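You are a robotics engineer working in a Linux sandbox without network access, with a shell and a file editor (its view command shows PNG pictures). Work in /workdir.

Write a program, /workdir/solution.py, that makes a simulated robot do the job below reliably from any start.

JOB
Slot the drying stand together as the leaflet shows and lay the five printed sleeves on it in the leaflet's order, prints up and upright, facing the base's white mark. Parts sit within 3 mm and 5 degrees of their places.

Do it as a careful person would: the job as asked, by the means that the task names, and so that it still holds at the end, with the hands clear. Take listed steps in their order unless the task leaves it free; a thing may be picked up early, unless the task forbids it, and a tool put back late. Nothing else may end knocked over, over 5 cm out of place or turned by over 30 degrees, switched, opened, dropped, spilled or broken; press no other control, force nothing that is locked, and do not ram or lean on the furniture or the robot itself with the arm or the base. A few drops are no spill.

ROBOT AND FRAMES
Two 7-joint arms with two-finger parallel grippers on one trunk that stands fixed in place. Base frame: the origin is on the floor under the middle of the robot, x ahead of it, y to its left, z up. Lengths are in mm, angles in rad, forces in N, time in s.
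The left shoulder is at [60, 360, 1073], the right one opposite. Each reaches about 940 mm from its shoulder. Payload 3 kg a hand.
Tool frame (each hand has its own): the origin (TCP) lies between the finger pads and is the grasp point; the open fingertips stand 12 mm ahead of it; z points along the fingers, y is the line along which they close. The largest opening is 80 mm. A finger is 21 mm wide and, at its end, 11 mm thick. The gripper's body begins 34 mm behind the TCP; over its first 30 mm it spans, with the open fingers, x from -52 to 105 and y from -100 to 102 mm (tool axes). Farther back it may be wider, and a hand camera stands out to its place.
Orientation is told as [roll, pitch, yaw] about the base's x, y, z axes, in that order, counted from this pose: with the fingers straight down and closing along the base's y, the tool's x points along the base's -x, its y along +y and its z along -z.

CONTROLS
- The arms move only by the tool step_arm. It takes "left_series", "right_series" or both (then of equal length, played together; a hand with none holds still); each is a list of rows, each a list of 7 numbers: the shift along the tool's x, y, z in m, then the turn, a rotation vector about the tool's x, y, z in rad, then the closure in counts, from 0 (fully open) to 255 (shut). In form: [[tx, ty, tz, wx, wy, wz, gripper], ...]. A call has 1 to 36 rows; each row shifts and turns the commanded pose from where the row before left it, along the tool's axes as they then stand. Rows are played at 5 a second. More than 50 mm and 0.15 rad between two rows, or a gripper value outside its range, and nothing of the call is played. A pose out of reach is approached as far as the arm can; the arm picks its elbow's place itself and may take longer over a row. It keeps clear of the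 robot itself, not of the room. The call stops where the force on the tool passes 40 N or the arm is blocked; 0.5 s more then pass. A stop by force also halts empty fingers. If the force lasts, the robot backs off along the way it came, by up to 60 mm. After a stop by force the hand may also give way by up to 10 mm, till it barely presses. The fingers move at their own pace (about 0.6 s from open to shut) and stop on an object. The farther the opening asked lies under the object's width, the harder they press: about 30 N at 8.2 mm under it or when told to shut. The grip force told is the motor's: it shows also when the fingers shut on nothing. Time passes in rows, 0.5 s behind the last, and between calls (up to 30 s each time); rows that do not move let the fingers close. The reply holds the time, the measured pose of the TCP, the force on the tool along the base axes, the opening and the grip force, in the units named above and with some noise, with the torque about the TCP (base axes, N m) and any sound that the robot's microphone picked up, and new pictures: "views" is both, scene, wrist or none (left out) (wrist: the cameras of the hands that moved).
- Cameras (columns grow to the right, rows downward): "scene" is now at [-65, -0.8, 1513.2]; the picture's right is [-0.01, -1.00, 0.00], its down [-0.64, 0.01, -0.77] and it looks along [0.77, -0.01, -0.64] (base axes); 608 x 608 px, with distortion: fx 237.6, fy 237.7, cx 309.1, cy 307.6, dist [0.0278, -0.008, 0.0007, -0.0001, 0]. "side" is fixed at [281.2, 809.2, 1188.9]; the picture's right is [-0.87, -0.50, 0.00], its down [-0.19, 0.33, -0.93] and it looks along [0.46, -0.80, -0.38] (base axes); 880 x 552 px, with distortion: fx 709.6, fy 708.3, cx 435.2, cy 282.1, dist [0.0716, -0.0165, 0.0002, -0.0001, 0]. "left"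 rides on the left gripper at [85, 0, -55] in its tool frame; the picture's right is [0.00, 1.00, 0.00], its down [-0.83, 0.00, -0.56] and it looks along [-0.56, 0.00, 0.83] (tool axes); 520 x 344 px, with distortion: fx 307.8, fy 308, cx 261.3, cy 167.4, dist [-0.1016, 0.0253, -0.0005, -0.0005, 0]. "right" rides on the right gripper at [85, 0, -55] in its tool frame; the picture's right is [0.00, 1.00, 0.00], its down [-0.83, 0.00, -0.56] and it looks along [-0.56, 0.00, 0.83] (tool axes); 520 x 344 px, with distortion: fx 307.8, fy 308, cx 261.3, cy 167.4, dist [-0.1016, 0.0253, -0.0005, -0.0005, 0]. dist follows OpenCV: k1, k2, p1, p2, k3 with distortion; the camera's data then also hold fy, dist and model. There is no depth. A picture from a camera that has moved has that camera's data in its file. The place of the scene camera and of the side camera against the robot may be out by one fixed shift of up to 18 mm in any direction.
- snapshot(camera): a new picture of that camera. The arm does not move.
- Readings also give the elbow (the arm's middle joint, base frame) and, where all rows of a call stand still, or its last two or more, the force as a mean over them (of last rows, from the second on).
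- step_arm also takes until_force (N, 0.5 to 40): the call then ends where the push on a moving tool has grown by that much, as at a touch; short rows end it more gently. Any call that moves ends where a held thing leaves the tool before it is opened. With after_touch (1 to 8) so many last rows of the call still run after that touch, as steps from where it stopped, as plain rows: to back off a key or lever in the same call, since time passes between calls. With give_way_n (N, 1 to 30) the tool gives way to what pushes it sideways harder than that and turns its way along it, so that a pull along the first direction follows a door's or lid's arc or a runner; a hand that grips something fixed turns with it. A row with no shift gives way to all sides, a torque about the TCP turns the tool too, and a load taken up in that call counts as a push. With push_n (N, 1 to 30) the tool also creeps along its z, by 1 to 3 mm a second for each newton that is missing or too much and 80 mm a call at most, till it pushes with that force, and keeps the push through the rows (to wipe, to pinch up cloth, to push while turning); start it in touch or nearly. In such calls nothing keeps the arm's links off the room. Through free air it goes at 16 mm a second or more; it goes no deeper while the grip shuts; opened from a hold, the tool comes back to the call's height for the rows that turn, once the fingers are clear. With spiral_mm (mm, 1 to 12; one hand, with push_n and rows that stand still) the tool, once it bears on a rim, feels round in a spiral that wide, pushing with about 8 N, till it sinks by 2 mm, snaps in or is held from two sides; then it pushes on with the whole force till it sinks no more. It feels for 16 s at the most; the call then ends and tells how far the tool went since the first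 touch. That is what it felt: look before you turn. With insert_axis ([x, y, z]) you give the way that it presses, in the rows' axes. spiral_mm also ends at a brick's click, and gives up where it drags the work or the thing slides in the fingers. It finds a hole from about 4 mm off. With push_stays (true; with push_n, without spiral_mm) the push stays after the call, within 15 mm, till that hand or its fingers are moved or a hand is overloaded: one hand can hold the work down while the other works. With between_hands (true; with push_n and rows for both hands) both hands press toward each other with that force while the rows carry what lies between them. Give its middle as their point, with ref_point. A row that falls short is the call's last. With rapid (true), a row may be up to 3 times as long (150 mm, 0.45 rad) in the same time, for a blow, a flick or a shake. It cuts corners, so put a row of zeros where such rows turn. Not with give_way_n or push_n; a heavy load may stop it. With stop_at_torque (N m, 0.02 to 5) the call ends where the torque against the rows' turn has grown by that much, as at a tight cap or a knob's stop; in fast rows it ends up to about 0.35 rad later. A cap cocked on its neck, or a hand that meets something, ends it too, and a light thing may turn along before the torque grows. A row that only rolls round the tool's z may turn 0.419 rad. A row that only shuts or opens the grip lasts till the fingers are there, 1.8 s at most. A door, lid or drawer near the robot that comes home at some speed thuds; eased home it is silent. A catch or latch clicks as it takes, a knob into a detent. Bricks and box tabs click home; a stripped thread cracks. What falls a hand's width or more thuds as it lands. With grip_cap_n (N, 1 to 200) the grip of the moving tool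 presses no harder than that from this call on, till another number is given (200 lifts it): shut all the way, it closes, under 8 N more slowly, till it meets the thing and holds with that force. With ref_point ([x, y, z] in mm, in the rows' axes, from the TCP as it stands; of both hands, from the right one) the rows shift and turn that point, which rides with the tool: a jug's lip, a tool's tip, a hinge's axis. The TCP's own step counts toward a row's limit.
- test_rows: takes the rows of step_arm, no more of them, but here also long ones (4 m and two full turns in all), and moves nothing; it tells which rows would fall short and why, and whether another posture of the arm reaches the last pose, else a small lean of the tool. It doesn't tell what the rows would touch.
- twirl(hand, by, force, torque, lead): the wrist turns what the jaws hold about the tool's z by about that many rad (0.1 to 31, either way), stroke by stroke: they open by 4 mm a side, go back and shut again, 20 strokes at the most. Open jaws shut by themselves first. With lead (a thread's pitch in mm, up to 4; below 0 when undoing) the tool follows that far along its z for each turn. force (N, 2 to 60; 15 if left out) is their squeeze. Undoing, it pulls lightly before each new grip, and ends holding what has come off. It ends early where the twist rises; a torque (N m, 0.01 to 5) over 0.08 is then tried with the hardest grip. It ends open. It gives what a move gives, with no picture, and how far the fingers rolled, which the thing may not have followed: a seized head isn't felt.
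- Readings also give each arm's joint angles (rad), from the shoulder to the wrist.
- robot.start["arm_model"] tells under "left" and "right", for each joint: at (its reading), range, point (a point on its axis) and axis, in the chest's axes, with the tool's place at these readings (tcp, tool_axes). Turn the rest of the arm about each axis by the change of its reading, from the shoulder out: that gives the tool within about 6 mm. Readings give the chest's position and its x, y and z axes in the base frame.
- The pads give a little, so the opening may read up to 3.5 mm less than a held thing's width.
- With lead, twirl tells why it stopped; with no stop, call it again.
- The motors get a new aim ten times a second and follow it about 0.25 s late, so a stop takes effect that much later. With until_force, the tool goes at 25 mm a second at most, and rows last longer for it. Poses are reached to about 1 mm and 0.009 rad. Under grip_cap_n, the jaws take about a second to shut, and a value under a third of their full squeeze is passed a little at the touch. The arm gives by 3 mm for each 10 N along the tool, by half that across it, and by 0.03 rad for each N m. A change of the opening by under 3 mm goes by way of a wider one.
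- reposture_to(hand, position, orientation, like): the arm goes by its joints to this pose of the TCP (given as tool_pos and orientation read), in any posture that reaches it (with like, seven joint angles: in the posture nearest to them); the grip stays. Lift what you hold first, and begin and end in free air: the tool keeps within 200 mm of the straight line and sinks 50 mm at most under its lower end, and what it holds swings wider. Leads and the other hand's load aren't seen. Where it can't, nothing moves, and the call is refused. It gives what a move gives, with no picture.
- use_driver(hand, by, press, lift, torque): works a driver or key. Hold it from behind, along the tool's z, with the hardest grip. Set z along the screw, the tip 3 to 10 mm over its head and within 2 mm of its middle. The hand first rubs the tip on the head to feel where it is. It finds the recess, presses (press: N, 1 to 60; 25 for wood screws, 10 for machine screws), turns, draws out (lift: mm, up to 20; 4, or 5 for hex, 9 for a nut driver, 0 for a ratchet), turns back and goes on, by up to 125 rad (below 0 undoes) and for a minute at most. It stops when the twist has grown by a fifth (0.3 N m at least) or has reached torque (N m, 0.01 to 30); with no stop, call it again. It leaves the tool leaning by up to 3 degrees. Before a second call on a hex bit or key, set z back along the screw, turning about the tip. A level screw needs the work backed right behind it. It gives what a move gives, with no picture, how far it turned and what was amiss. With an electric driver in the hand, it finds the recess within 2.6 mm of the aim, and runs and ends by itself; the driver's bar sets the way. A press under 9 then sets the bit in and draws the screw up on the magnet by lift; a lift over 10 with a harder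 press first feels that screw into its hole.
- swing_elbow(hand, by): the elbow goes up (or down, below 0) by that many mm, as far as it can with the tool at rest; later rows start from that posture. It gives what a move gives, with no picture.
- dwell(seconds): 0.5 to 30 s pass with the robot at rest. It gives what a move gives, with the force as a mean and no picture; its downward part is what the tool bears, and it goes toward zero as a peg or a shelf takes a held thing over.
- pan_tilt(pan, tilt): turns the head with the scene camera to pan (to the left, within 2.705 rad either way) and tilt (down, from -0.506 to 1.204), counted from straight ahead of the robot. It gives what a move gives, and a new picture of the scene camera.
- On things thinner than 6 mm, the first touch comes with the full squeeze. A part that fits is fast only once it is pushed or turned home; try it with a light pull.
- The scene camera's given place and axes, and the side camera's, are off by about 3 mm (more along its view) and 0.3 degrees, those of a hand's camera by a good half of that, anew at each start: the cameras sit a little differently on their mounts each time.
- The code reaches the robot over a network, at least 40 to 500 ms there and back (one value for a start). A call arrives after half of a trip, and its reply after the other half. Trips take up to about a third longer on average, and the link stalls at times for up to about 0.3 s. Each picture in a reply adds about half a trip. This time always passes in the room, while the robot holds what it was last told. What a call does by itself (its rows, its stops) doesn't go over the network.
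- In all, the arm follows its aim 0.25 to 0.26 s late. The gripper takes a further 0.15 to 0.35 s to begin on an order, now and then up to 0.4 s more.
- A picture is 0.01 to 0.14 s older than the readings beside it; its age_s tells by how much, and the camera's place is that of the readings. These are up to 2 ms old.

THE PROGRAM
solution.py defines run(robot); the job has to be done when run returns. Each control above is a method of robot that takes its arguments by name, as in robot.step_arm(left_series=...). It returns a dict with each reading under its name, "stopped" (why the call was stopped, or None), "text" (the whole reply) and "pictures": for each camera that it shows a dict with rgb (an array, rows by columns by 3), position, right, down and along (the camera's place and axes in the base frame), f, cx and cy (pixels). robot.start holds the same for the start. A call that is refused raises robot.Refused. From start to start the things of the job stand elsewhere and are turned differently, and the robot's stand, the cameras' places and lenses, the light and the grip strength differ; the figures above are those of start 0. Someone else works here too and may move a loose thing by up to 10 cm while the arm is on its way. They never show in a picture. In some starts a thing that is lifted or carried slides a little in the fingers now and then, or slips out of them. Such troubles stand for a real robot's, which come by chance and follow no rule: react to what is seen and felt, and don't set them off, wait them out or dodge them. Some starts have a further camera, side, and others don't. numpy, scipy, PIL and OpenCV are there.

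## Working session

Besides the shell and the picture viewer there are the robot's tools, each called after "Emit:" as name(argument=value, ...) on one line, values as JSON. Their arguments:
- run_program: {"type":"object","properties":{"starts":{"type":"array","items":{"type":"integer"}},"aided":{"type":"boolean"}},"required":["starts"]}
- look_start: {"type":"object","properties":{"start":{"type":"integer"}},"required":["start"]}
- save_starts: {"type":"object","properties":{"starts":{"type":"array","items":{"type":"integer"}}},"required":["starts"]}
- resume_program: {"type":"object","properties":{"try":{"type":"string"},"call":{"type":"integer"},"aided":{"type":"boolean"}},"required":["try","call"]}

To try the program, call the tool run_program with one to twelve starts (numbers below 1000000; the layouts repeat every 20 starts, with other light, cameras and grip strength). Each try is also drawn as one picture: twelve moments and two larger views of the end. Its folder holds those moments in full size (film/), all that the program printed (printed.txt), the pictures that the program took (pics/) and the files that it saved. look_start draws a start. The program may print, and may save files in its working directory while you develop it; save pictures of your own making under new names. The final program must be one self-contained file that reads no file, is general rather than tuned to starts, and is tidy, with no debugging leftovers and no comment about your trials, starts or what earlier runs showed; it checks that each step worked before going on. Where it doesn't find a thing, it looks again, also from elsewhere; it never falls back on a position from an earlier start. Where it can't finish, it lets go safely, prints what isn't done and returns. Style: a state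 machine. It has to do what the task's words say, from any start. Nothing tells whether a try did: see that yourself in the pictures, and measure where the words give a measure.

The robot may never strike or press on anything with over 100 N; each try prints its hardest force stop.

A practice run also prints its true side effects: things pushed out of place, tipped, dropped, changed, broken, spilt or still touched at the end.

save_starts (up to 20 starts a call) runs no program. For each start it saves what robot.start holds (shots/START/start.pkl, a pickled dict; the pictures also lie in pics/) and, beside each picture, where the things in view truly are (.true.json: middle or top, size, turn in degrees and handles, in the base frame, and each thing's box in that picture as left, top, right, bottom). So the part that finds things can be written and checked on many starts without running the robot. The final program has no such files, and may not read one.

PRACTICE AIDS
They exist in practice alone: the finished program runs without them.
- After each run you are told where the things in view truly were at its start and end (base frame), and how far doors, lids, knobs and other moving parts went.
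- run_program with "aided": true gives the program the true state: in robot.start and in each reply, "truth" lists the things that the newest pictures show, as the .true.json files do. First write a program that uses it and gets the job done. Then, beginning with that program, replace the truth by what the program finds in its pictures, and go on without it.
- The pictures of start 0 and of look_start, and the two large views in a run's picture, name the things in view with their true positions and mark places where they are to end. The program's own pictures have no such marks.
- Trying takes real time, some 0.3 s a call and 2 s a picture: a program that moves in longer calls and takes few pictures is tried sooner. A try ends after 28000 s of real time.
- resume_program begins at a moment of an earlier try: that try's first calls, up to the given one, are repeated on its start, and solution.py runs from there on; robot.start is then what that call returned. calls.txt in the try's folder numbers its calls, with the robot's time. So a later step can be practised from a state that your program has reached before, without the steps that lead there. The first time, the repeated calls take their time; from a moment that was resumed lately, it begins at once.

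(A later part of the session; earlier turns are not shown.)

```bash
cd /workdir && grep -v "best_fit\|truth\|NEW\|  #\|swing" runs/045_start194/log.txt | grep -n "guard\|INJECT" | cut -c1-200 | tail -90; cat src/g_plan.py
```

```text
207:FIND guard call=408 t=681.5 wall=635
209:   sought guard (484.1,151.8,742.8|-2.2,53.9) 0.91 993
211:CHOOSE guard call=422 t=701.9 wall=663
212:PLAN guard call=422 t=701.9 wall=663
213:   plan guard left pass grip [-115.    0.   28.] [[0.97, -0.21, 0.11], [0.24, 0.86, -0.46]] 63 slack [52, 192]
214:PICK guard call=423 t=701.9 wall=668
215:   refit guard [-1.13 -0.16 0.04|0.07 0.02 0.06] 0.86
216:   SETBACK pick: the guard has left the fingers
217:RECOVER guard call=432 t=728.9 wall=678
218:CHOOSE guard call=435 t=733.1 wall=681
219:FIND guard call=435 t=733.1 wall=681
221:   sought guard (483.7,152.7,743.0|178.5,52.9) 0.91 1034
223:CHOOSE guard call=449 t=753.3 wall=705
224:PLAN guard call=449 t=753.3 wall=705
225:   plan guard left pass grip [115.   0.  28.] [[-0.97, 0.21, 0.11], [-0.24, -0.86, -0.46]] 63 slack [53, 192]
226:PICK guard call=450 t=753.3 wall=711
227:   refit guard [0.64 -0.08 0.18|0.06 -0.03 -0.01] 0.86
228:   SETBACK pick: the fingers have missed the guard
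229:RECOVER guard call=459 t=779.5 wall=719
230:CHOOSE guard call=462 t=783.5 wall=722
231:FIND guard call=462 t=783.5 wall=722
233:   sought guard (483.9,153.0,743.1|-1.4,52.8) 0.86 908
235:CHOOSE guard call=477 t=807.4 wall=747
236:PLAN guard call=477 t=807.4 wall=747
237:   plan guard left pass grip [-115.    0.   28.] [[-0.97, 0.21, -0.11], [0.24, 0.86, -0.46]] 63 slack [54, 140]
238:PICK guard call=478 t=807.4 wall=752
239:   refit guard [0.48 -0.11 -0.06|-0.07 0.02 0.01] 0.85
240:   SETBACK pick: the fingers have met something beside the guard
241:RECOVER guard call=481 t=824.7 wall=756
242:CHOOSE guard call=484 t=828.7 wall=758
243:FIND guard call=484 t=828.7 wall=758
245:   sought guard (483.9,153.0,743.0|178.6,52.7) 0.88 1034
247:CHOOSE guard call=498 t=847.5 wall=779
248:PLAN guard call=498 t=847.5 wall=779
249:   plan guard left pass grip [-80.   0.  28.] [[1.0, -0.0, 0.0], [-0.0, -0.88, -0.47]] 63 slack [241, 152]
250:SHOVE guard call=500 t=847.5 wall=791
251:   shove left guard [ 1. 43. -0.] (345.4,136.6,773.3|133.6,180.0) False
252:   SETBACK shove: the guard has to be moved
253:FIND guard call=507 t=872.5 wall=798
255:   sought guard (485.4,150.0,743.5|-3.1,55.4) 0.93 944
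257:CHOOSE guard call=520 t=891.9 wall=821
258:PLAN guard call=520 t=891.9 wall=821
259:   plan guard left pass grip [-115.    0.   28.] [[-1.0, 0.0, -0.0], [0.0, 0.91, -0.41]] 64 slack [63, 146]
260:SHOVE guard call=522 t=891.9 wall=830
261:   shove left guard [-42.9   2.4   0. ] (645.0,172.3,773.3|131.9,180.0) False
262:   SETBACK shove: the guard has to be moved
263:FIND guard call=529 t=916.1 wall=839
265:   sought guard (453.7,151.7,743.3|-3.2,55.6) 0.93 915
267:CHOOSE guard call=542 t=935.4 wall=860
268:PLAN guard call=542 t=935.4 wall=860
269:   plan guard left pass grip [-115.    0.   28.] [[1.0, 0.0, -0.0], [-0.0, 0.91, -0.41]] 64 slack [61, 182]
270:PICK guard call=543 t=935.4 wall=865
271:   refit guard [-0.27 -1.29 0.05|0.21 -0.01 -0.41] 0.87
272:   SETBACK pick: the guard has left the fingers
273:RECOVER guard call=551 t=959.5 wall=875
274:CHOOSE guard call=554 t=963.3 wall=876
275:FIND guard call=554 t=963.3 wall=876
277:   sought guard (454.7,153.1,743.2|177.9,54.1) 0.9 987
279:CHOOSE guard call=569 t=986.3 wall=904
280:PLAN guard call=569 t=986.3 wall=904
281:   plan guard left pass grip [115.   0.  28.] [[-1.0, -0.0, -0.0], [0.0, -0.88, -0.47]] 63 slack [58, 182]
282:PICK guard call=570 t=986.3 wall=908
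283:   refit guard [0.53 1.40 -0.01|-0.10 0.00 -0.38] 0.89
284:   SETBACK pick: the fingers have missed the guard
285:RECOVER guard call=577 t=1010.2 wall=916
286:CHOOSE guard call=580 t=1014.8 wall=920
287:FIND guard call=580 t=1014.8 wall=920
289:   sought guard (454.8,153.0,743.1|178.0,54.1) 0.91 989
291:CHOOSE guard call=594 t=1036.3 wall=941
292:PLAN guard call=594 t=1036.3 wall=941
293:   plan guard left pass grip [115.   0.  28.] [[0.99, 0.11, 0.06], [0.12, -0.88, -0.47]] 63 slack [76, 150]
294:PICK guard call=595 t=1036.3 wall=945
295:   refit guard [-0.81 0.45 0.26|-0.10 0.01 -0.11] 0.83
296:   SETBACK pick: the fingers have met something beside the guard
297:RECOVER guard call=598 t=1052.7 wall=949
298:CHOOSE guard call=601 t=1057.1 wall=953
299:FIND guard call=601 t=1057.1 wall=953
301:   sought guard (454.7,153.1,742.8|-2.0,53.8) 0.84 878
303:CHOOSE guard call=615 t=1076.2 wall=973
304:PLAN guard call=615 t=1076.2 wall=973
305:   plan guard left pass grip [-80.   0.  28.] [[-1.0, 0.0, -0.0], [0.0, 0.88, -0.47]] 63 slack [72, 161]
306:SHOVE guard call=618 t=1093.1 wall=985
307:   shove right guard [ 1.5 43.  -0. ] (316.0,138.4,773.3|-92.0,180.0) False
308:   SETBACK shove: the guard has to be moved
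309:FIND guard call=628 t=1109.2 wall=995
311:   sought guard (454.7,152.5,743.2|-3.5,54.6) 0.92 999
313:CHOOSE guard call=644 t=1134.6 wall=1020
314:PLAN guard call=644 t=1134.6 wall=1020
315:   plan guard left pass grip [-115.    0.   28.] [[-1.0, 0.0, -0.0], [0.0, 0.88, -0.47]] 63 slack [33, 146]
316:LEAVE guard call=646 t=1134.6 wall=1030
# ---------------------------------------------------------------------------- planning

# A grip: the tool's pose in the part's frame before and after the fingers shut, the part's width between them,
# their opening on the way in, and how far they reach over the part.
Grip = namedtuple("Grip", "cost tool held span width overlap")
# A plan: the goal is where the part is let go, in the base's frame.  With no place, it is held out for the other hand.
Plan = namedtuple("Plan", "hand grip place goal")
# A shove: shut fingers at the tool pose move the part by a way, pressing on top of it or pushing from behind.
Shove = namedtuple("Shove", "hand part tool way on_top")
LAYING_TILTS = np.radians([8, 11, 14, 17, 20])
HOVER = 30.0
TEETH_HEIGHT = 18.0


class Place:
    """Where a part belongs: its possible poses in the base's frame, and how far it sinks in on its way there."""

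    def __init__(self, name, poses, depth):
        self.name, self.poses, self.depth = name, poses, depth
        self.shape, self.part = SLATS.get(name, SLEEVE), None

    def nearest_pose(self, base, part):
        return min((base.pose @ goal for goal in self.poses), key=lambda goal: apart(goal, part.pose)[1])

    def miss(self, base, part):
        """How far a part is off this place, along and about its own axes."""
        middle = shift(*part.shape.middle)
        return to_twist(inverse(self.nearest_pose(base, part) @ middle) @ part.pose @ middle)

    def takes(self, base, part):
        miss = self.miss(base, part)
        return part.name == self.name and np.linalg.norm(miss[:3]) < 2.2 and np.linalg.norm(miss[3:]) < 0.07


def slat_places():
    steps = (("bearer", [shift(0, y, -TAB_DEPTH) for y in SLOTS], TAB_DEPTH),
             ("rail", [shift(x, 0, 8) @ turn("z", np.pi / 2) for x in (-70, 70)], 28.0),
             ("guard", [shift(x, 0, 8) @ turn("z", np.pi / 2) for x in (-133, 133)], 28.0))
    return [Place(name, [spot] if name == "rail" else [spot, spot @ HALF_TURN], depth)
            for name, spots, depth in steps for spot in spots]


def sleeve_places(order):
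    return [Place(name, [shift(0, valley, 8 + VALLEY_HEIGHT) @ turn("x", SLOPE) @ shift(y=SLEEVE.high[1])], 22.0)
            for name, valley in zip(order, VALLEYS)]


def let_go_pose(goal, shape, tilt=LAYING_TILTS[0]):
    """Where a part is let go.  A sleeve is held a little flatter than its slope, which keeps the palm off the stand."""
    if shape is not SLEEVE:
        return goal
    edge = shift(y=SLEEVE.high[1])
    return goal @ shift(y=0.7) @ edge @ turn("x", -tilt) @ inverse(edge)


def roomy_goal(bench, hand, place):
    """The goal that leaves the palm room over the stand, for a part as it really sits in the fingers."""
    def room(goal):
        palm = gripper(bench.base.pose @ goal @ inverse(hand.hold), hand.opening)[2:]
        return min(gap(palm, bench.besides(hand.load)), 3)

    seat = inverse(bench.base.pose) @ place.nearest_pose(bench.base, hand.load)
    return max((let_go_pose(seat, place.shape, tilt) for tilt in LAYING_TILTS), key=room)


def grip_sites(shape, face):
    """Yields where the fingers can take a shape from a face, counted in quarter turns from its top: a frame on its
    surface, the width and height of what comes between them, and the depths that the TCP may go to."""
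    if shape is SLEEVE:
        for x in (0, 16, -15, 31, -30, 46, -45):
            yield (OVERTURN if face else np.eye(4)) @ shift(x, 0, 3), 44.0, 3.0, (-1.5, -4, -7.5)
    elif face:
        for x in (72, -78, 126, -126, 22, -28) if shape is RAIL else (48, -48, 80, -80, 115, -115):
            bottom, top = shape.section(x, 16)
            frame = shift(x, face * SLAT_THICKNESS / 2, (bottom + top) / 2) @ turn("x", -face * np.pi / 2)
            yield frame, top - bottom, SLAT_THICKNESS, (4.5, 0, -4.5, -7)
    else:
        for x in VALLEYS[:-1] - 17 if shape is RAIL else range(-75, 76, 15):
            yield shift(x, 0, shape.section(x, 16)[1]), SLAT_THICKNESS, 24.0, (10, 7, 4, 0)


@functools.lru_cache(None)
def rolled_grips(shape, face, roll):
    """The grips on a shape with the hand rolled about its length by so many degrees."""
    found, sine, cosine = [], np.sin(np.radians(abs(roll))), np.cos(np.radians(roll))
    for site, span, height, depths in grip_sites(shape, face):
        rights_it = span < height
        for depth, tilt, flip in itertools.product(depths, range(-35, 36, 7), (0, np.pi)):
            overlap = 12 + depth - (0 if rights_it else span / 2 * sine)
            stance = turn("y", np.radians(tilt)) @ turn("z", flip) @ FINGERS_DOWN
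            tool = site @ shift(z=-depth) @ turn("x", np.radians(roll)) @ stance
            # A sleeve is best taken with a ring of its print under the hand's camera.
            off_centre = abs(site[0, 3] - (16 if shape is SLEEVE and tool[0, 0] > 0 else 0))
            if overlap > 3 and (rights_it or (overlap <= 12 and abs(tilt) <= 21)):
                cost = 0.4 * off_centre + abs(tilt) + (1.5 if rights_it else 3) * abs(roll) - 2 * depth
                found.append(Grip(cost, tool, site @ shift(z=-depth) @ stance if rights_it else tool, span,
                                  span * cosine + height * sine + (6 if rights_it else 9), overlap))
    return found


def grips(part, overturned=False, askew=True):
    """The ways to take a part: a slat by its faces, or edgewise if it lies flat; a sleeve by its long edges.

    A sleeve is taken askew only as far as it lies askew, for it tends to roll on between the fingers.
    """
    face = (2 if part.shape is SLEEVE else np.sign(part.pose[2, 1])) * overturned
    if not askew:
        return rolled_grips(part.shape, face, 0)
    upright = np.degrees(np.arctan2(*(part.pose @ turn("x", -face * np.pi / 2))[2, 1:3] * [-1, 1]))
    rolls = [0, upright / 2, upright] + ([upright / 4] if part.shape is SLEEVE else [-8, 8, upright * 3 / 4])
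    most = 16 if part.shape is SLEEVE else 36 if face else 24
    return [grip for roll in np.unique(4 * np.round(np.clip(rolls, -most, most) / 4))
            for grip in rolled_grips(part.shape, face, roll) if part.pose[2, :3] @ grip.tool[:3, 2] < -0.45]


def fits_in(bench, hand, tool, width, part):
    """Whether the hand has room at a pose, where only its fingers may touch the part or the table."""
    solids = gripper(tool, width)
    lowest = [solid.points[:, 2].min() - bench.table for solid in solids]
    return (min(lowest[:2]) > -2 and min(lowest[2:]) > 22 and gap(solids[2:], [part]) > 2
            and gap(solids, bench.besides(part) + bench.bumps) > 1.2 and bench.roomy(hand, tool, tool[:3, 3]))


def takes_hold(bench, hand, part, grip):
    """Whether the hand has room for a grip and the fingers can shut with nothing else between them."""
    tool, others = part.pose @ grip.tool, bench.besides(part)
    righted = part.at(raised(tool @ inverse(grip.held), 10))
    return (fits_in(bench, hand, tool, grip.width, part) and gap(gripper(tool, grip.span)[:2], others) > 0
            and (np.allclose(grip.tool, grip.held) or gap([righted], others) > -1))


def may_fit(bench, part, choice):
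    """A quick test of many grips at once, on a few points of the hand; it rules out most that do not fit."""
    solids = gripper(np.eye(4), 0)
    probes = np.vstack([solid.points[::11] for solid in solids])
    sides = np.concatenate([np.sign(solid.middle[1].round()) * np.ones(len(solid.points[::11])) for solid in solids])
    points = np.array([apply(part.pose @ grip.tool, probes + np.outer(sides, [0, grip.width / 2, 0]))
                       for grip in choice])
    clearance = [points[..., 2] - bench.table + np.where(sides, 2, -22)]
    clearance += [thing.distance(points) for thing in bench.besides(part) if thing.distance(part.middle) < 200]
    return np.min(clearance, axis=(0, 2)) > 0


def lets_go(bench, tool, grip, part):
    """Whether the hand has room to open at a pose."""
    return gap(gripper(tool, grip.span + 9), bench.besides(part)) > 1.2


def leeway(hand, tool):
    """The arm's slack at a pose and on the way down to it."""
    return min(hand.slack(tool), hand.slack(raised(tool, 110)))


def strain(hand, tools):
    """A cost for poses near the limits of the arm; infinite beyond them."""
    slack = min(leeway(hand, tool) for tool in tools)
    spins = [abs(hand.spin(tool) + hand.side * np.pi / 4) for tool in tools]
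    return 0.3 * max(30 - slack, 0) + sum(spins) if slack > 0 else np.inf


def takings(bench, hand, part, choice, vary, useful=lambda grip: True):
    """Yields the grips with which a hand can get at a part, the best first; vary shuffles that order somewhat."""
    ranked = sorted(((grip.cost + vary * np.random.rand(), grip) for grip in choice), key=lambda entry: entry[0])
    for first in range(0, len(ranked), 60):
        batch = ranked[first:first + 60]
        batch = [(cost + strain(hand, [part.pose @ grip.tool]), grip)
                 for cost, grip in itertools.compress(batch, may_fit(bench, part, [grip for _, grip in batch]))
                 if hand.slack(part.pose @ grip.tool) > 0 and useful(grip)]
        for cost, grip in sorted(batch, key=lambda entry: entry[0]):
            if np.isfinite(cost) and takes_hold(bench, hand, part, grip):
                yield grip


def deliveries(bench, hand, part, place, giver=(), vary=0):
    """Yields the plans by which a hand takes a part to a place; giver: the solids of a hand that holds it out."""
    def useful(grip):
        return any(hand.slack(rest @ grip.held) > 0 for rest in rests)

    goals = [let_go_pose(goal, part.shape) for goal in place.poses]
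    rests = [bench.base.pose @ goal for goal in goals]
    for grip in takings(bench, hand, part, grips(part, askew=not giver), vary, useful):
        solids = gripper(part.pose @ grip.tool, grip.width)
        if gap(solids, giver) > 12 and gap(solids[2:3], giver[2:3]) > 28:
            for cost, index in sorted((strain(hand, [rest @ grip.held]), index) for index, rest in enumerate(rests)):
                tool = rests[index] @ grip.held
                if np.isfinite(cost) and hand.reaches(tool) and lets_go(bench, tool, grip, part):
                    yield Plan(hand, grip, place, goals[index])


def offers(bench, hand, part, grip):
    """Yields poses in which a hand may hold a part out: a slat upright, a sleeve with its print to the other hand."""
    stances = ([(90, spin, 240) for spin in (60, 75, 45, 240, 90, 0)] if part.shape is SLEEVE
               else [(lean, spin, 175) for lean in (45, 60, 30) for spin in (0, 180)] + [(45, 210, 175), (45, 30, 175)])
    for lean, spin, height in stances:
        frame = bench.level(bench.base.middle, height) @ turn("x", -hand.side * np.radians(lean))
        turned = frame @ turn("z", hand.side * np.radians(spin)) @ FINGERS_DOWN @ inverse(grip.held)
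        offer = pose(turned[:3, :3], frame[:3, 3]) @ shift(*-part.shape.middle)
        if (part.shape is SLEEVE or offer[2, 2] > 0) and hand.reaches(offer @ grip.held):
            yield offer


def passes(bench, hand, part, places, vary=0):
    """Yields the plans by which a hand takes a part that lies overturned and holds it out for the other hand."""
    def taken_over(offer, giver):
        before, part.pose = part.pose, offer
        works = any(next(deliveries(bench, bench.other(hand), part, place, giver), None) for place in places)
        part.pose = before
        return works

    for grip in itertools.islice(takings(bench, hand, part, grips(part, overturned=True), vary), 12):
        for offer in offers(bench, hand, part, grip):
            # A sleeve's back does not tell which way round its print is.
            ways = [offer, offer @ HALF_TURN] if part.shape is SLEEVE else [offer]
            if all(taken_over(way, gripper(offer @ grip.held, grip.width + 8)) for way in ways):
                yield Plan(hand, grip, None, inverse(bench.base.pose) @ offer)


def routes(bench, part, places, vary):
    """Yields the plans that bring a part to one of these places; each hand leaves the other's best place for last."""
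    giver = next((hand for hand in bench.hands if hand.load is part), None)
    hands = [bench.other(giver)] if giver else bench.nearest_first(part.middle)
    solids = gripper(giver.tool, giver.opening + 9) if giver else []
    for hand in hands:
        for place in sorted(places, key=lambda place: -np.linalg.norm(
                place.nearest_pose(bench.base, part)[:3, 3] - bench.other(hand).shoulder)):
            yield from itertools.islice(deliveries(bench, hand, part, place, solids, vary), 8)
    if not giver:
        for hand in hands:
            yield from itertools.islice(passes(bench, hand, part, places, vary), 8)


def first_in_reach(bench, part, plans):
    """The first of these plans that the arm confirms it can follow."""
    for plan in plans:
        ends = part.pose @ plan.grip.tool, bench.base.pose @ plan.goal @ plan.grip.held
        stations = [raised(tool, by) for tool in ends for by in (110, 0, 110)]
        if bench.other(plan.hand).load is part:
            bench.park(plan.hand)
            stations = [ends[0] @ shift(z=-140), ends[0]]
        bench.park(bench.other(plan.hand))
        if plan.hand.can_follow(stations):
            debug.say("plan", part.name, plan.hand.name, "pass" if plan.place is None else "", "grip", plan.grip.tool[:3, 3].round(1), plan.grip.tool[:3, :3][:, [0, 2]].T.round(2).tolist(), round(plan.grip.width), "slack", [round(plan.hand.slack(t)) for t in ends])  # dbg
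            return plan
    return None


def plan_watch(bench, hand, tools):
    """Poses from which the other hand sees this one's part well while it works at the given poses, the best first."""
    watcher, options = bench.other(hand), []
    target = raised(tools[0] @ hand.hold, 20) @ shift(*hand.load.shape.middle)
    enough = (0, 0.1, 0.75) if hand.load.shape is SLEEVE else (0, 0.5, 0)
    busy = np.vstack([hand.balls(tool) for tool in tools])
    for azimuth, elevation, distance in itertools.product(range(-180, 180, 15), (32, 42, 55), (260, 310, 380)):
        tool = vantage(target[:3, 3], np.radians(azimuth), np.radians(elevation), distance)
        if bench.roomy(watcher, tool, target[:3, 3]) and ball_gap(watcher.balls(tool), busy) > 45:
            squareness = np.minimum(np.abs((tool @ CAMERA)[:3, 2] @ tools[0][:3, :3]), enough).sum()
            options.append((distance / 400 - 3 * squareness + apart(tool, watcher.home)[0] / 500, tool))
    return [tool for _, tool in sorted(options, key=lambda option: option[0])]


def shove_spots(bench, part, way):
    """Yields where the fingertips can bear on a part: a cost, the spot, and whether it is on top of the part."""
    frame = shift(*part.middle) @ turn("z", np.arctan2(way[1], way[0]))
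    points = apply(inverse(frame), part.points)
    if part.shape is not SLEEVE:
        ends = [end for beyond in (3, 5.5) for end in (points[:, 1].min() - beyond, points[:, 1].max() + beyond)]
        # The fingertips keep above the rack's teeth if the part stands out over them.
        lowest = min(bench.table + TEETH_HEIGHT + 3 - part.middle[2], points[:, 2].max() - 6)
        for aside, depth in itertools.product((0, -8, 8, -16, 16, *ends), (18, 7)):
            lane = points[np.abs(points[:, 1] - aside) < 8]
            if len(lane):
                level = max(lane[lane[:, 0] < lane[:, 0].min() + 30, 2].max() - depth, lane[:, 2].min() + 2.5, lowest)
                behind = np.min(lane[:, 0] - 0.5 * np.maximum(lane[:, 2] - level, 0)) - 17
                yield abs(aside) - depth, apply(frame, [behind, aside, level]), False
    flatness = abs(part.pose[2, 2 if part.shape is SLEEVE else 1])
    if flatness > (0.6 if part.shape is SLEEVE or abs(part.pose[:3, 0] @ unit(way)) > 0.7 else 0.83):
        for x in (0, -50, 50, -100, 100):
            column = apply(part.pose, part.shape.middle + [x, 0, 0]) + np.outer(np.arange(0, 40, 0.5), UP)
            yield 20 + abs(x), column[np.argmax(part.distance(column) > 0)], True
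    # A slat that leans away from the way is righted by its top edge.
    if part.shape is not SLEEVE and flatness < 0.75 and part.pose[:3, 2] @ unit(way) < -0.15:
        stretch = points[np.abs(points[:, 1]) < 30]
        for ahead in (0, 5, 9):
            yield ahead, apply(frame, stretch[stretch[:, 2].argmax()] + [ahead, 0, 0]), True


def plan_shove(bench, part, way):
    """How shut fingers best move a part by a horizontal way, or None."""
    options, forward = [], np.arctan2(way[1], way[0])
    for (cost, spot, on_top), hand, lean, spin in itertools.product(
            shove_spots(bench, part, way), bench.hands, (0, 15, 30), np.radians(range(0, 360, 45))):
        leaning = turn("z", hand.bearing(spot)) @ turn("y", -np.radians(lean)) @ turn("z", -hand.bearing(spot))
        tool = shift(*spot) @ leaning @ turn("z", forward + spin) @ FINGERS_DOWN @ shift(z=-12)
        stroke = way if on_top else way + 13 * unit(way)
        effort = cost + lean + strain(hand, [tool, shift(*stroke) @ tool]) + max(-hand.side * spot[1], 0) / 20
        options.append((effort, Shove(hand, part, tool, stroke, on_top)))
    for cost, shove in sorted(options, key=lambda option: option[0]):
        tools = [shift(*shove.way * share) @ shove.tool for share in (0, 0.25, 0.5, 0.75, 1)]
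        lift = 3 if shove.on_top else 0
        if (np.isfinite(cost) and (shove.on_top or gap(gripper(shove.tool, 0)[:2], [part]) > 1)
                and all(fits_in(bench, shove.hand, raised(tool, lift), 0, part) for tool in tools)):
            bench.park(bench.other(shove.hand))
            if shove.hand.can_follow([raised(tools[0], 110), tools[0], tools[-1], raised(tools[-1], 110)]):
                return shove
    return None


def handiness(bench, part):
    """How well a part lies within the reach of either arm, up to a comfortable margin."""
    return min(max(leeway(hand, shift(*part.middle) @ FINGERS_DOWN) for hand in bench.hands), 30)


def plan_clearing(bench, part, places, vary):
    """A shove that brings a part to where a hand can take it, or first gets another part out of its way.

    If no shove is sure to do that, the one is made that gives the part the most room.
    """
    def cost(way):
        repeats = sum(unit(way) @ unit(tried) > 0.8 for _, tried in bench.shoves)
        return np.linalg.norm(way) + 0.3 * way[0] + 45 * repeats + vary * np.random.rand()

    start, along, doubtful = part.pose, unit(part.pose[:3, 0] * [1, 1, 0]), []
    futile = [unit(way) for spot, way in bench.shoves if np.linalg.norm(spot - part.middle) < np.linalg.norm(way) / 3]
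    lengths = [16] * (part.shape is SLEEVE) + [30, 50, 70, 95]
    ways = [length * way for way in (along, -along, np.cross(along, UP), -np.cross(along, UP))
            if all(way @ tried < 0.8 for tried in futile) for length in lengths]
    for way in sorted(ways, key=cost):
        swept = [part.at(shift(*way * share + 1.5 * UP) @ start) for share in (0.33, 0.67, 1)]
        struck = [thing for thing in bench.besides(part) if gap(swept, [thing]) < min(gap([part], [thing]), 0) - 0.8]
        nearest = min(body.middle[0] for body in [part] + struck)
        toward_edge = way[0] < min(-10, bench.base.middle[0] - 100 - nearest)
        if (toward_edge or handiness(bench, swept[-1]) < handiness(bench, part) - 5
                or any(thing not in bench.loose or thing.shape is not SLEEVE for thing in struck)):
            continue
        # The part is tried out at its new place, with what lies in its way moved along.
        for body in [part] + struck:
            body.pose = shift(*way) @ body.pose
        works = first_in_reach(bench, part, routes(bench, part, places, 0))
        for body in [part] + struck:
            body.pose = shift(*-way) @ body.pose
        foremost = max([part] + struck, key=lambda body: body.middle @ way)
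        shove = works and plan_shove(bench, foremost, way)
        if shove:
            return shove
        if not works:
            doubtful.append((gap(swept[-1:], bench.besides(part)) + handiness(bench, swept[-1]), foremost, way))
    doubtful.sort(key=lambda option: -(option[0] // 10))
    return next(filter(None, (plan_shove(bench, body, way) for _, body, way in doubtful)), None)


def needed_draw(bench, part, places, slack):
    """How far the stand has to come toward the robot for a part to reach one of these places with some slack."""
    hand = bench.nearest_first(part.middle)[0]
    options = [(bench.base.pose @ let_go_pose(goal, part.shape) @ grip.held, grip) for grip in grips(part, askew=False)
               if leeway(hand, part.pose @ grip.tool) > 0 for place in places for goal in place.poses]
    tools = [tool for tool, grip in sorted(options, key=lambda option: -leeway(hand, option[0]))[:60]
             if takes_hold(bench, hand, part, grip) and lets_go(bench, tool, grip, part)]
    return next((draw for draw in range(0, 120, 4)
                 if any(leeway(hand, shift(-draw) @ tool) > slack for tool in tools)), 0)


def plan_draw(bench, way):
    """The hand, the seated slat and the grip by which the stand is pulled along a way without turning, or None."""
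    options = []
    for hand, part in itertools.product(bench.hands, [part for part in bench.fixed if part.name in SLATS]):
        for grip in itertools.islice(takings(bench, hand, part, grips(part, askew=False), 0), 4):
            tool = part.pose @ grip.tool
            lever = abs(np.cross(unit(way), tool[:3, 3] - bench.base.middle)[2])
            options.append((lever + grip.cost + strain(hand, [tool, shift(*way) @ tool]), hand, part, grip))
    cost, *best = min(options, key=lambda option: option[0], default=[np.inf])
    return best if np.isfinite(cost) else None
```

```bash
cd /workdir && cat src/h_job.py
```

```text
# ---------------------------------------------------------------------------- the job

State = Enum("State", "SURVEY CALIBRATE READ CHOOSE FIND PLAN DRAW SHOVE PICK CARRY ALIGN SEAT CHECK PUT_BACK REVIEW "
                      "RECOVER LEAVE DONE")
PATIENCE = 12


class Job:
    """Each state is a method that does its step, checks it and returns the next state."""

    def __init__(self, robot):
        self.bench = Bench(robot)
        self.places = []
        self.part = self.route = self.push = None
        self.origin = None    # the tool pose at which the part in hand can be put back
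        self.astray = None    # the part that has just got away and is still to be sought
        self.drawn = 0.0      # how far the stand has been drawn toward the robot
        self.to_draw = 0.0    # how far it is to be drawn next

    def run(self):
        state = State.SURVEY
        while state is not State.DONE:
            debug.state(self, state)  # dbg
            try:
                state = getattr(self, state.name.lower())()
            except (Setback, self.bench.robot.Refused) as setback:
                self.count_setback(f"{state.name.lower()}: {setback}")
                state = State.DONE if state is State.LEAVE else State.RECOVER
            if self.bench.setbacks >= PATIENCE and state in (State.RECOVER, State.PUT_BACK, State.SHOVE):
                print("too many setbacks in a row")
                state = State.LEAVE
        missing = [place.name for place in self.places if place.part is None] if self.places else ["everything"]
        print("not done: " + ", ".join(missing) if missing else "all done")

    def count_setback(self, what):
        print(what)
        debug.say("SETBACK", what)  # dbg
        self.bench.setbacks += 1

    @property
    def step(self):
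        """The empty places of the leaflet's first unfinished step."""
        empty = [place for place in self.places if place.part is None]
        return [place for place in empty if place.name == empty[0].name]

    @property
    def goal(self):
        """Where the part is to be let go."""
        return self.bench.base.pose @ self.route.goal

    def tool_over_goal(self, height):
        return raised(self.goal, height) @ inverse(self.route.hand.hold)

    def lose(self, part, *spots):
        self.bench.lose(part, *spots)
        self.astray = part

    def survey(self):
        for attempt in range(len(HEAD_LOOKS)):
            view = self.bench.overview(attempt)
            if self.bench.spot_base(view) and self.bench.spot_leaflet(view):
                return State.READ if self.places else State.CALIBRATE
        raise Setback("the base and the leaflet are not to be seen")

    def calibrate(self):
        if not self.bench.calibrate():
            raise Setback("the hands' views of the base do not agree")
        return State.READ

    def read(self):
        order = self.bench.read_leaflet()
        if not order:
            raise Setback("the leaflet cannot be read")
        self.places, self.bench.setbacks = slat_places() + sleeve_places(order), 0
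        return State.CHOOSE

    def choose(self):
        """Ticks off what sits in its place and turns to the next step."""
        bench = self.bench
        for place, part in itertools.product(self.step, list(bench.loose)):
            if place.takes(bench.base, part):
                part.pose, place.part, self.bench.setbacks = place.nearest_pose(bench.base, part), part, 0
                bench.bumps, bench.shoves = [], []
                bench.loose.remove(part)
                bench.fixed.append(part)
                if part.name in SLATS and self.step and self.step[0].shape is SLEEVE:
                    self.to_draw = -self.drawn
                return State.CHOOSE
        if self.to_draw:
            return State.DRAW
        if not self.step:
            return State.REVIEW
        return State.PLAN if not self.astray and self.waiting() else State.FIND

    def waiting(self):
        return [part for part in self.bench.loose if part.name == self.step[0].name]

    def find(self):
        """Seeks what has got away where it may have come to lie, then all over the bench."""
        bench, name, astray = self.bench, self.step[0].name, self.astray
        for part, spot in [entry for entry in bench.lost if entry[0] is astray or entry[0].name == name][:5]:
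            self.part = bench.seek(part, spot)
            if self.part:
                break
        self.astray = None
        if self.waiting():
            return State.CHOOSE
        for spot in bench.hints(name, bench.overview()):
            found = bench.inspect(name, spot)
            middle = np.mean([part.middle for part in found] or [spot], axis=0)
            if np.linalg.norm(middle - spot) > 50:
                bench.inspect(name, middle)
            if self.waiting():
                return State.CHOOSE
        raise Setback(f"no {name} is to be seen")

    def plan(self):
        bench, vary = self.bench, 8 * self.bench.setbacks
        if self.part not in self.waiting():
            self.part = min(self.waiting(), key=lambda part: np.linalg.norm(part.middle - bench.base.middle))
        part = self.part
        miss = self.step[0].miss(bench.base, part)
        if part.shape is SLEEVE and np.linalg.norm(miss[1:3]) < 2 and np.linalg.norm(miss[3:]) < 0.07:
            self.push = plan_shove(bench, part, -miss[0] * unit(part.pose[:3, 0] * [1, 1, 0]))
            if self.push and self.bench.setbacks < 4:
                return State.SHOVE
        route = first_in_reach(bench, part, routes(bench, part, self.step, vary))
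        if route:
            self.route = route
            return State.PICK
        if all(hand.load is None for hand in bench.hands):
            self.to_draw = needed_draw(bench, part, self.step, 8 + vary / 2)
            if self.to_draw:
                return State.DRAW
            self.push = plan_clearing(bench, part, self.step, vary)
            if self.push:
                return State.SHOVE
        bench.bumps, bench.shoves = [], []
        raise Setback(f"the {part.name} cannot be taken to its place")

    def draw(self):
        """Pulls the stand by one of its slats: nearer if a place is out of reach, and back when the slats are in."""
        bench, way = self.bench, np.array([-self.to_draw, 0.0, 0.0])
        option = plan_draw(bench, way)
        if option is None:
            self.to_draw = 0.0
            raise Setback("the stand cannot be drawn")
        hand, part, grip = option
        debug.say("draw", self.to_draw, hand.name, part.name, debug.ps(part.pose), grip.tool[:3, 3])  # dbg
        hand.width = grip.width
        bench.travel(hand, part.pose @ grip.tool @ shift(z=-80))
        if not bench.follow_stand([bench.look(hand)]):
            raise Setback("the stand is not to be made out")
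        if not hand.close_in(part, grip):
            raise Setback(f"the fingers have met something beside the {part.name}")
        hand.jaws(0)
        start, self.to_draw = hand.tool, 0.0
        for _ in range(4):
            if not hand.feel(shift(*way) @ start, 25, stride=5):
                break
        self.drawn += start[0, 3] - hand.tool[0, 3]
        bench.move_stand(shift(hand.tool[0, 3] - start[0, 3]) @ bench.base.pose)
        hand.jaws(grip.width + 4)
        hand.move(hand.aim @ shift(z=-30), stride=10)
        if not bench.follow_stand(bench.views_of(bench.base.middle, 2)):
            raise Setback("the stand is not to be made out")
        return State.CHOOSE

    def shove(self):
        hand, part, tool, way, on_top = self.push
        debug.say("shove", hand.name, part.name, way.round(1), debug.ps(tool), on_top)  # dbg
        hand.width = 0
        self.count_setback(f"shove: the {part.name} has to be moved")
        self.bench.travel(hand, raised(tool, 35))
        self.bench.shoves.append((part.middle, way))
        self.lose(part, part.middle + way)
        hand.settle(raised(tool, 25), within=1.5)
        if on_top:
            if not hand.feel(raised(tool, -12), 3):
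                raise Setback(f"the {part.name} is not under the fingers")
            hand.play(hand.path([shift(*way) @ hand.aim], 3), push_n=4, insert_axis=list(-hand.aim[2, :3]))
        else:
            if hand.feel(tool, 3):
                hand.move(raised(hand.aim, 1.5))
            hand.feel(shift(*way) @ hand.aim, 4, stride=5)
            hand.move(shift(*-4 * unit(way)) @ hand.aim)
        hand.move(raised(hand.aim, 35), stride=10)
        part.pose = shift(*way) @ part.pose
        return State.FIND

    def pick(self):
        bench, part, (hand, grip, _, _) = self.bench, self.part, self.route
        giver = bench.other(hand) if bench.other(hand).load is part else None
        hand.width = grip.width
        if giver:
            hand.fly([part.pose @ grip.tool @ shift(z=-140)])
        bench.travel(hand, part.pose @ grip.tool @ shift(z=-60))
        view = bench.look(hand)
        debug.show("pick", [view], [part], bench.besides(part))  # dbg
        if giver and not bench.measure_hold(giver, [view, bench.look(giver)]):
            raise Setback(f"the {part.name} is not to be made out in the fingers")
        if giver and apart(hand.tool, part.pose @ grip.tool)[1] > 1:
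            self.count_setback(f"pick: the {part.name} is the other way round")
            return State.PLAN
        if not giver and not bench.refit([view], part, [1, 1, 0.5, 0.01, 0.003, 0.01]):
            self.lose(part)
            raise Setback(f"the {part.name} is not where it was")
        astride = hand.close_in(part, grip)
        if not giver and apart(hand.tool, part.pose @ grip.tool)[0] > (4 if astride else 0):
            bench.note_bump(hand)
        if not astride:
            if not giver:
                self.lose(part)
            raise Setback(f"the fingers have met something beside the {part.name}")
        hand.grasp(part, grip)
        if grip.span == SLAT_THICKNESS and 3 < hand.opening - grip.span < 7:
            # A slat that is caught leaning comes upright between the fingers only as it is lifted.
            hand.feel(raised(hand.aim, 10), 10)
        if not hand.holding:
            raise Setback(f"the fingers have missed the {part.name}")
        if giver:
            self.origin = pose(self.tool_over_goal(0)[:3, :3], self.origin[:3, 3] + 40 * UP)
            giver.release(giver.opening + 12)
            giver.move(giver.aim @ shift(z=-30), giver.aim @ shift(z=-130), stride=15)
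        else:
            self.origin = hand.aim
            hand.move(raised(hand.aim, 25), stride=8)
        return State.CARRY

    def carry(self):
        """Takes the part over its goal, and the other hand to where it can watch."""
        bench, (hand, _, place, _) = self.bench, self.route
        debug.flip(self)  # dbg
        tools = [self.tool_over_goal(height) for height in ((0, 110, place.depth + HOVER) if place else (0,))]
        bench.travel(hand, tools[-1])
        watcher = bench.other(hand)
        watcher.width = 80
        options = plan_watch(bench, hand, tools)
        for tool in options[bench.setbacks:] + options[:bench.setbacks]:
            stations = bench.route(watcher, tool)
            if not bench.crowded(watcher, stations) and watcher.can_follow(stations):
                watcher.fly(stations)
                break
        return State.ALIGN

    def align(self):
        bench, part, hand = self.bench, self.part, self.route.hand
        views = [bench.look(bench.other(hand)), bench.look(hand)]
        debug.dump("align", views, part=part)  # dbg
        if not hand.holding or not bench.measure_hold(hand, views):
            raise Setback(f"the {part.name} is not to be made out in the fingers")
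        if self.route.place is None:
            debug.show("offer", views, [part], bench.besides(part))  # dbg
            return State.PLAN
        before = bench.base.pose
        if not bench.follow_stand(views):
            raise Setback("the base is not to be made out")
        debug.show("align", views, [part, bench.base], bench.besides(part))  # dbg
        self.route = self.route._replace(goal=roomy_goal(bench, hand, self.route.place))
        debug.say("goal tilt", debug.ps(self.goal))  # dbg
        pitch = to_twist(hand.hold @ self.route.grip.held)[4]
        if (abs(pitch) > 0.16 or hand.slack(self.tool_over_goal(0)) < -5) and hand.reaches(self.origin):
            self.count_setback(f"align: the {part.name} cannot be seated with this grip")
            return State.PUT_BACK
        return State.SEAT if apart(before, bench.base.pose)[0] < 8 else State.CARRY

    def seat(self):
        part, (hand, grip, place, _) = self.part, self.route
        if hand.feel(self.tool_over_goal(place.depth + 4), 5, stride=5):
            raise Setback(f"the {part.name} has met something above its place")
        hand.settle(self.tool_over_goal(place.depth + 3), within=0.8)
        debug.say("over", debug.tw(inverse(self.goal) @ part.pose))  # dbg
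        if part.shape is SLEEVE:
            if not hand.feel(self.tool_over_goal(3.5), 4):
                hand.settle(self.tool_over_goal(3.5), within=0.8)
                hand.feel(self.tool_over_goal(0.3), 4)
        else:
            hand.feel(self.tool_over_goal(-2.5), 8)
            if part.pose[2, 3] - self.goal[2, 3] > 3 and hand.holding:
                debug.say("before spiral", debug.tw(inverse(self.goal) @ part.pose))  # dbg
                hand.play([hand.aim] * 4, push_n=10, spiral_mm=2.5, insert_axis=list(-hand.aim[2, :3]))
        debug.say("down", debug.tw(inverse(self.goal) @ part.pose))  # dbg
        if part.pose[2, 3] - self.goal[2, 3] > 3 and hand.holding:
            raise Setback(f"the {part.name} does not go in")
        hand.release(grip.span + (9 if part.shape is SLEEVE else 6))
        hand.move(hand.aim @ shift(z=-25), stride=10)
        return State.CHECK

    def check(self):
        bench, part, (hand, _, place, _) = self.bench, self.part, self.route
        hand.width = 80
        hand.move(raised(hand.aim, 85))
        views = [bench.look(bench.other(hand)), bench.look(hand)]
        starts = [place.nearest_pose(bench.base, part), part.pose, part.pose @ HALF_TURN]
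        part.pose = starts[0]
        bench.follow_stand(views)
        debug.dump("check", views, part=part)  # dbg
        found, share = best_fit(views, part, starts, [3, 3, 3, 0.05, 0.03, 0.03], bench.besides(part),
                                reaches=(5, 4, 3, 2, 2))
        part.pose = found.pose
        debug.say("check", part.name, debug.tw(from_twist(place.miss(bench.base, part))), round(share, 2))  # dbg
        debug.show("check", views, [part, bench.base], bench.things)  # dbg
        if share < 0.6 or not place.takes(bench.base, part) or other_ink(views, part, bench.besides(part)):
            self.lose(part)
            raise Setback(f"the {part.name} is not seen to sit in its place")
        return State.CHOOSE

    def put_back(self):
        """Sets a part that sits badly in the fingers down where it came from, so that it can be taken anew."""
        hand = max(self.bench.hands, key=lambda hand: hand.holding)
        self.bench.travel(hand, raised(self.origin, 55))
        hand.feel(self.origin, 4, stride=5)
        hand.let_go()
        self.lose(self.part)
        return State.CHOOSE

    def review(self):
        """Looks over the guards and the sleeves, which rest on all the other parts, and takes up what has come out."""
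        bench = self.bench
        views = bench.views_of(bench.level(bench.base.middle, 45)[:3, 3], 3)
        if not bench.follow_stand(views):
            raise Setback("the stand is not to be made out")
        debug.dump("review", views)  # dbg
        for place in [place for place in self.places if place.shape in (GUARD, SLEEVE)]:
            part = place.part
            found, share = best_fit(views, part, [part.pose], [2, 2, 2, 0.03, 0.02, 0.02], bench.besides(part))
            debug.say("review", part.name, debug.tw(from_twist(place.miss(bench.base, found))), round(share, 2), round(agreement(views, found, bench.besides(part))[1]))  # dbg
            if gone(views, found, bench.besides(part)) or (share > 0.7 and not place.takes(bench.base, found)):
                bench.fixed.remove(part)
                place.part = None
                self.lose(part)
                raise Setback(f"the {part.name} has come out of its place")
        return State.LEAVE

    def recover(self):
        """Backs the hands away from the work and takes the job up where it can go on."""
        bench, part = self.bench, self.part
        holder = next((hand for hand in bench.hands if hand.holding), None)
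        for hand in bench.hands:
            if hand is not holder:
                if hand.load is not None and holder is None and part in bench.loose:
                    # A fall is noticed a little late, so the part lies rather back along its way.
                    back = (self.origin[:3, 3] if self.origin is not None else part.middle) - part.middle
                    ways = np.outer(np.minimum((100, 260, -30), np.linalg.norm(back)), unit(back))
                    self.lose(part, *(part.middle + ways))
                hand.let_go()
            if hand.stuck:
                hand.get_free()
        if holder is None:
            return State.CHOOSE if self.places else State.SURVEY
        if holder is not self.route.hand:
            self.route = Plan(holder, None, None, inverse(bench.base.pose) @ part.pose)
        else:
            holder.play(holder.path([raised(holder.aim, 30)], 10))
        bench.park(bench.other(holder))
        return State.PUT_BACK if bench.setbacks % 3 == 0 and holder.reaches(self.origin) else State.CARRY

    def leave(self):
        """Puts a part that is still held back where it came from, or down where it is, and takes the hands away."""
        bench = self.bench
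        for hand in sorted(bench.hands, key=lambda hand: hand.holding):
            with contextlib.suppress(Setback):
                if hand.holding and hand.reaches(self.origin):
                    self.put_back()
            if hand.holding:
                hand.feel(raised(hand.aim, bench.table - hand.aim[2, 3]), 4, stride=5)
            hand.let_go()
        for hand in bench.hands:
            with contextlib.suppress(Setback):
                bench.park(hand)
        return State.DONE


def run(robot):
    debug.begin(robot)  # dbg
    Job(robot).run()
```

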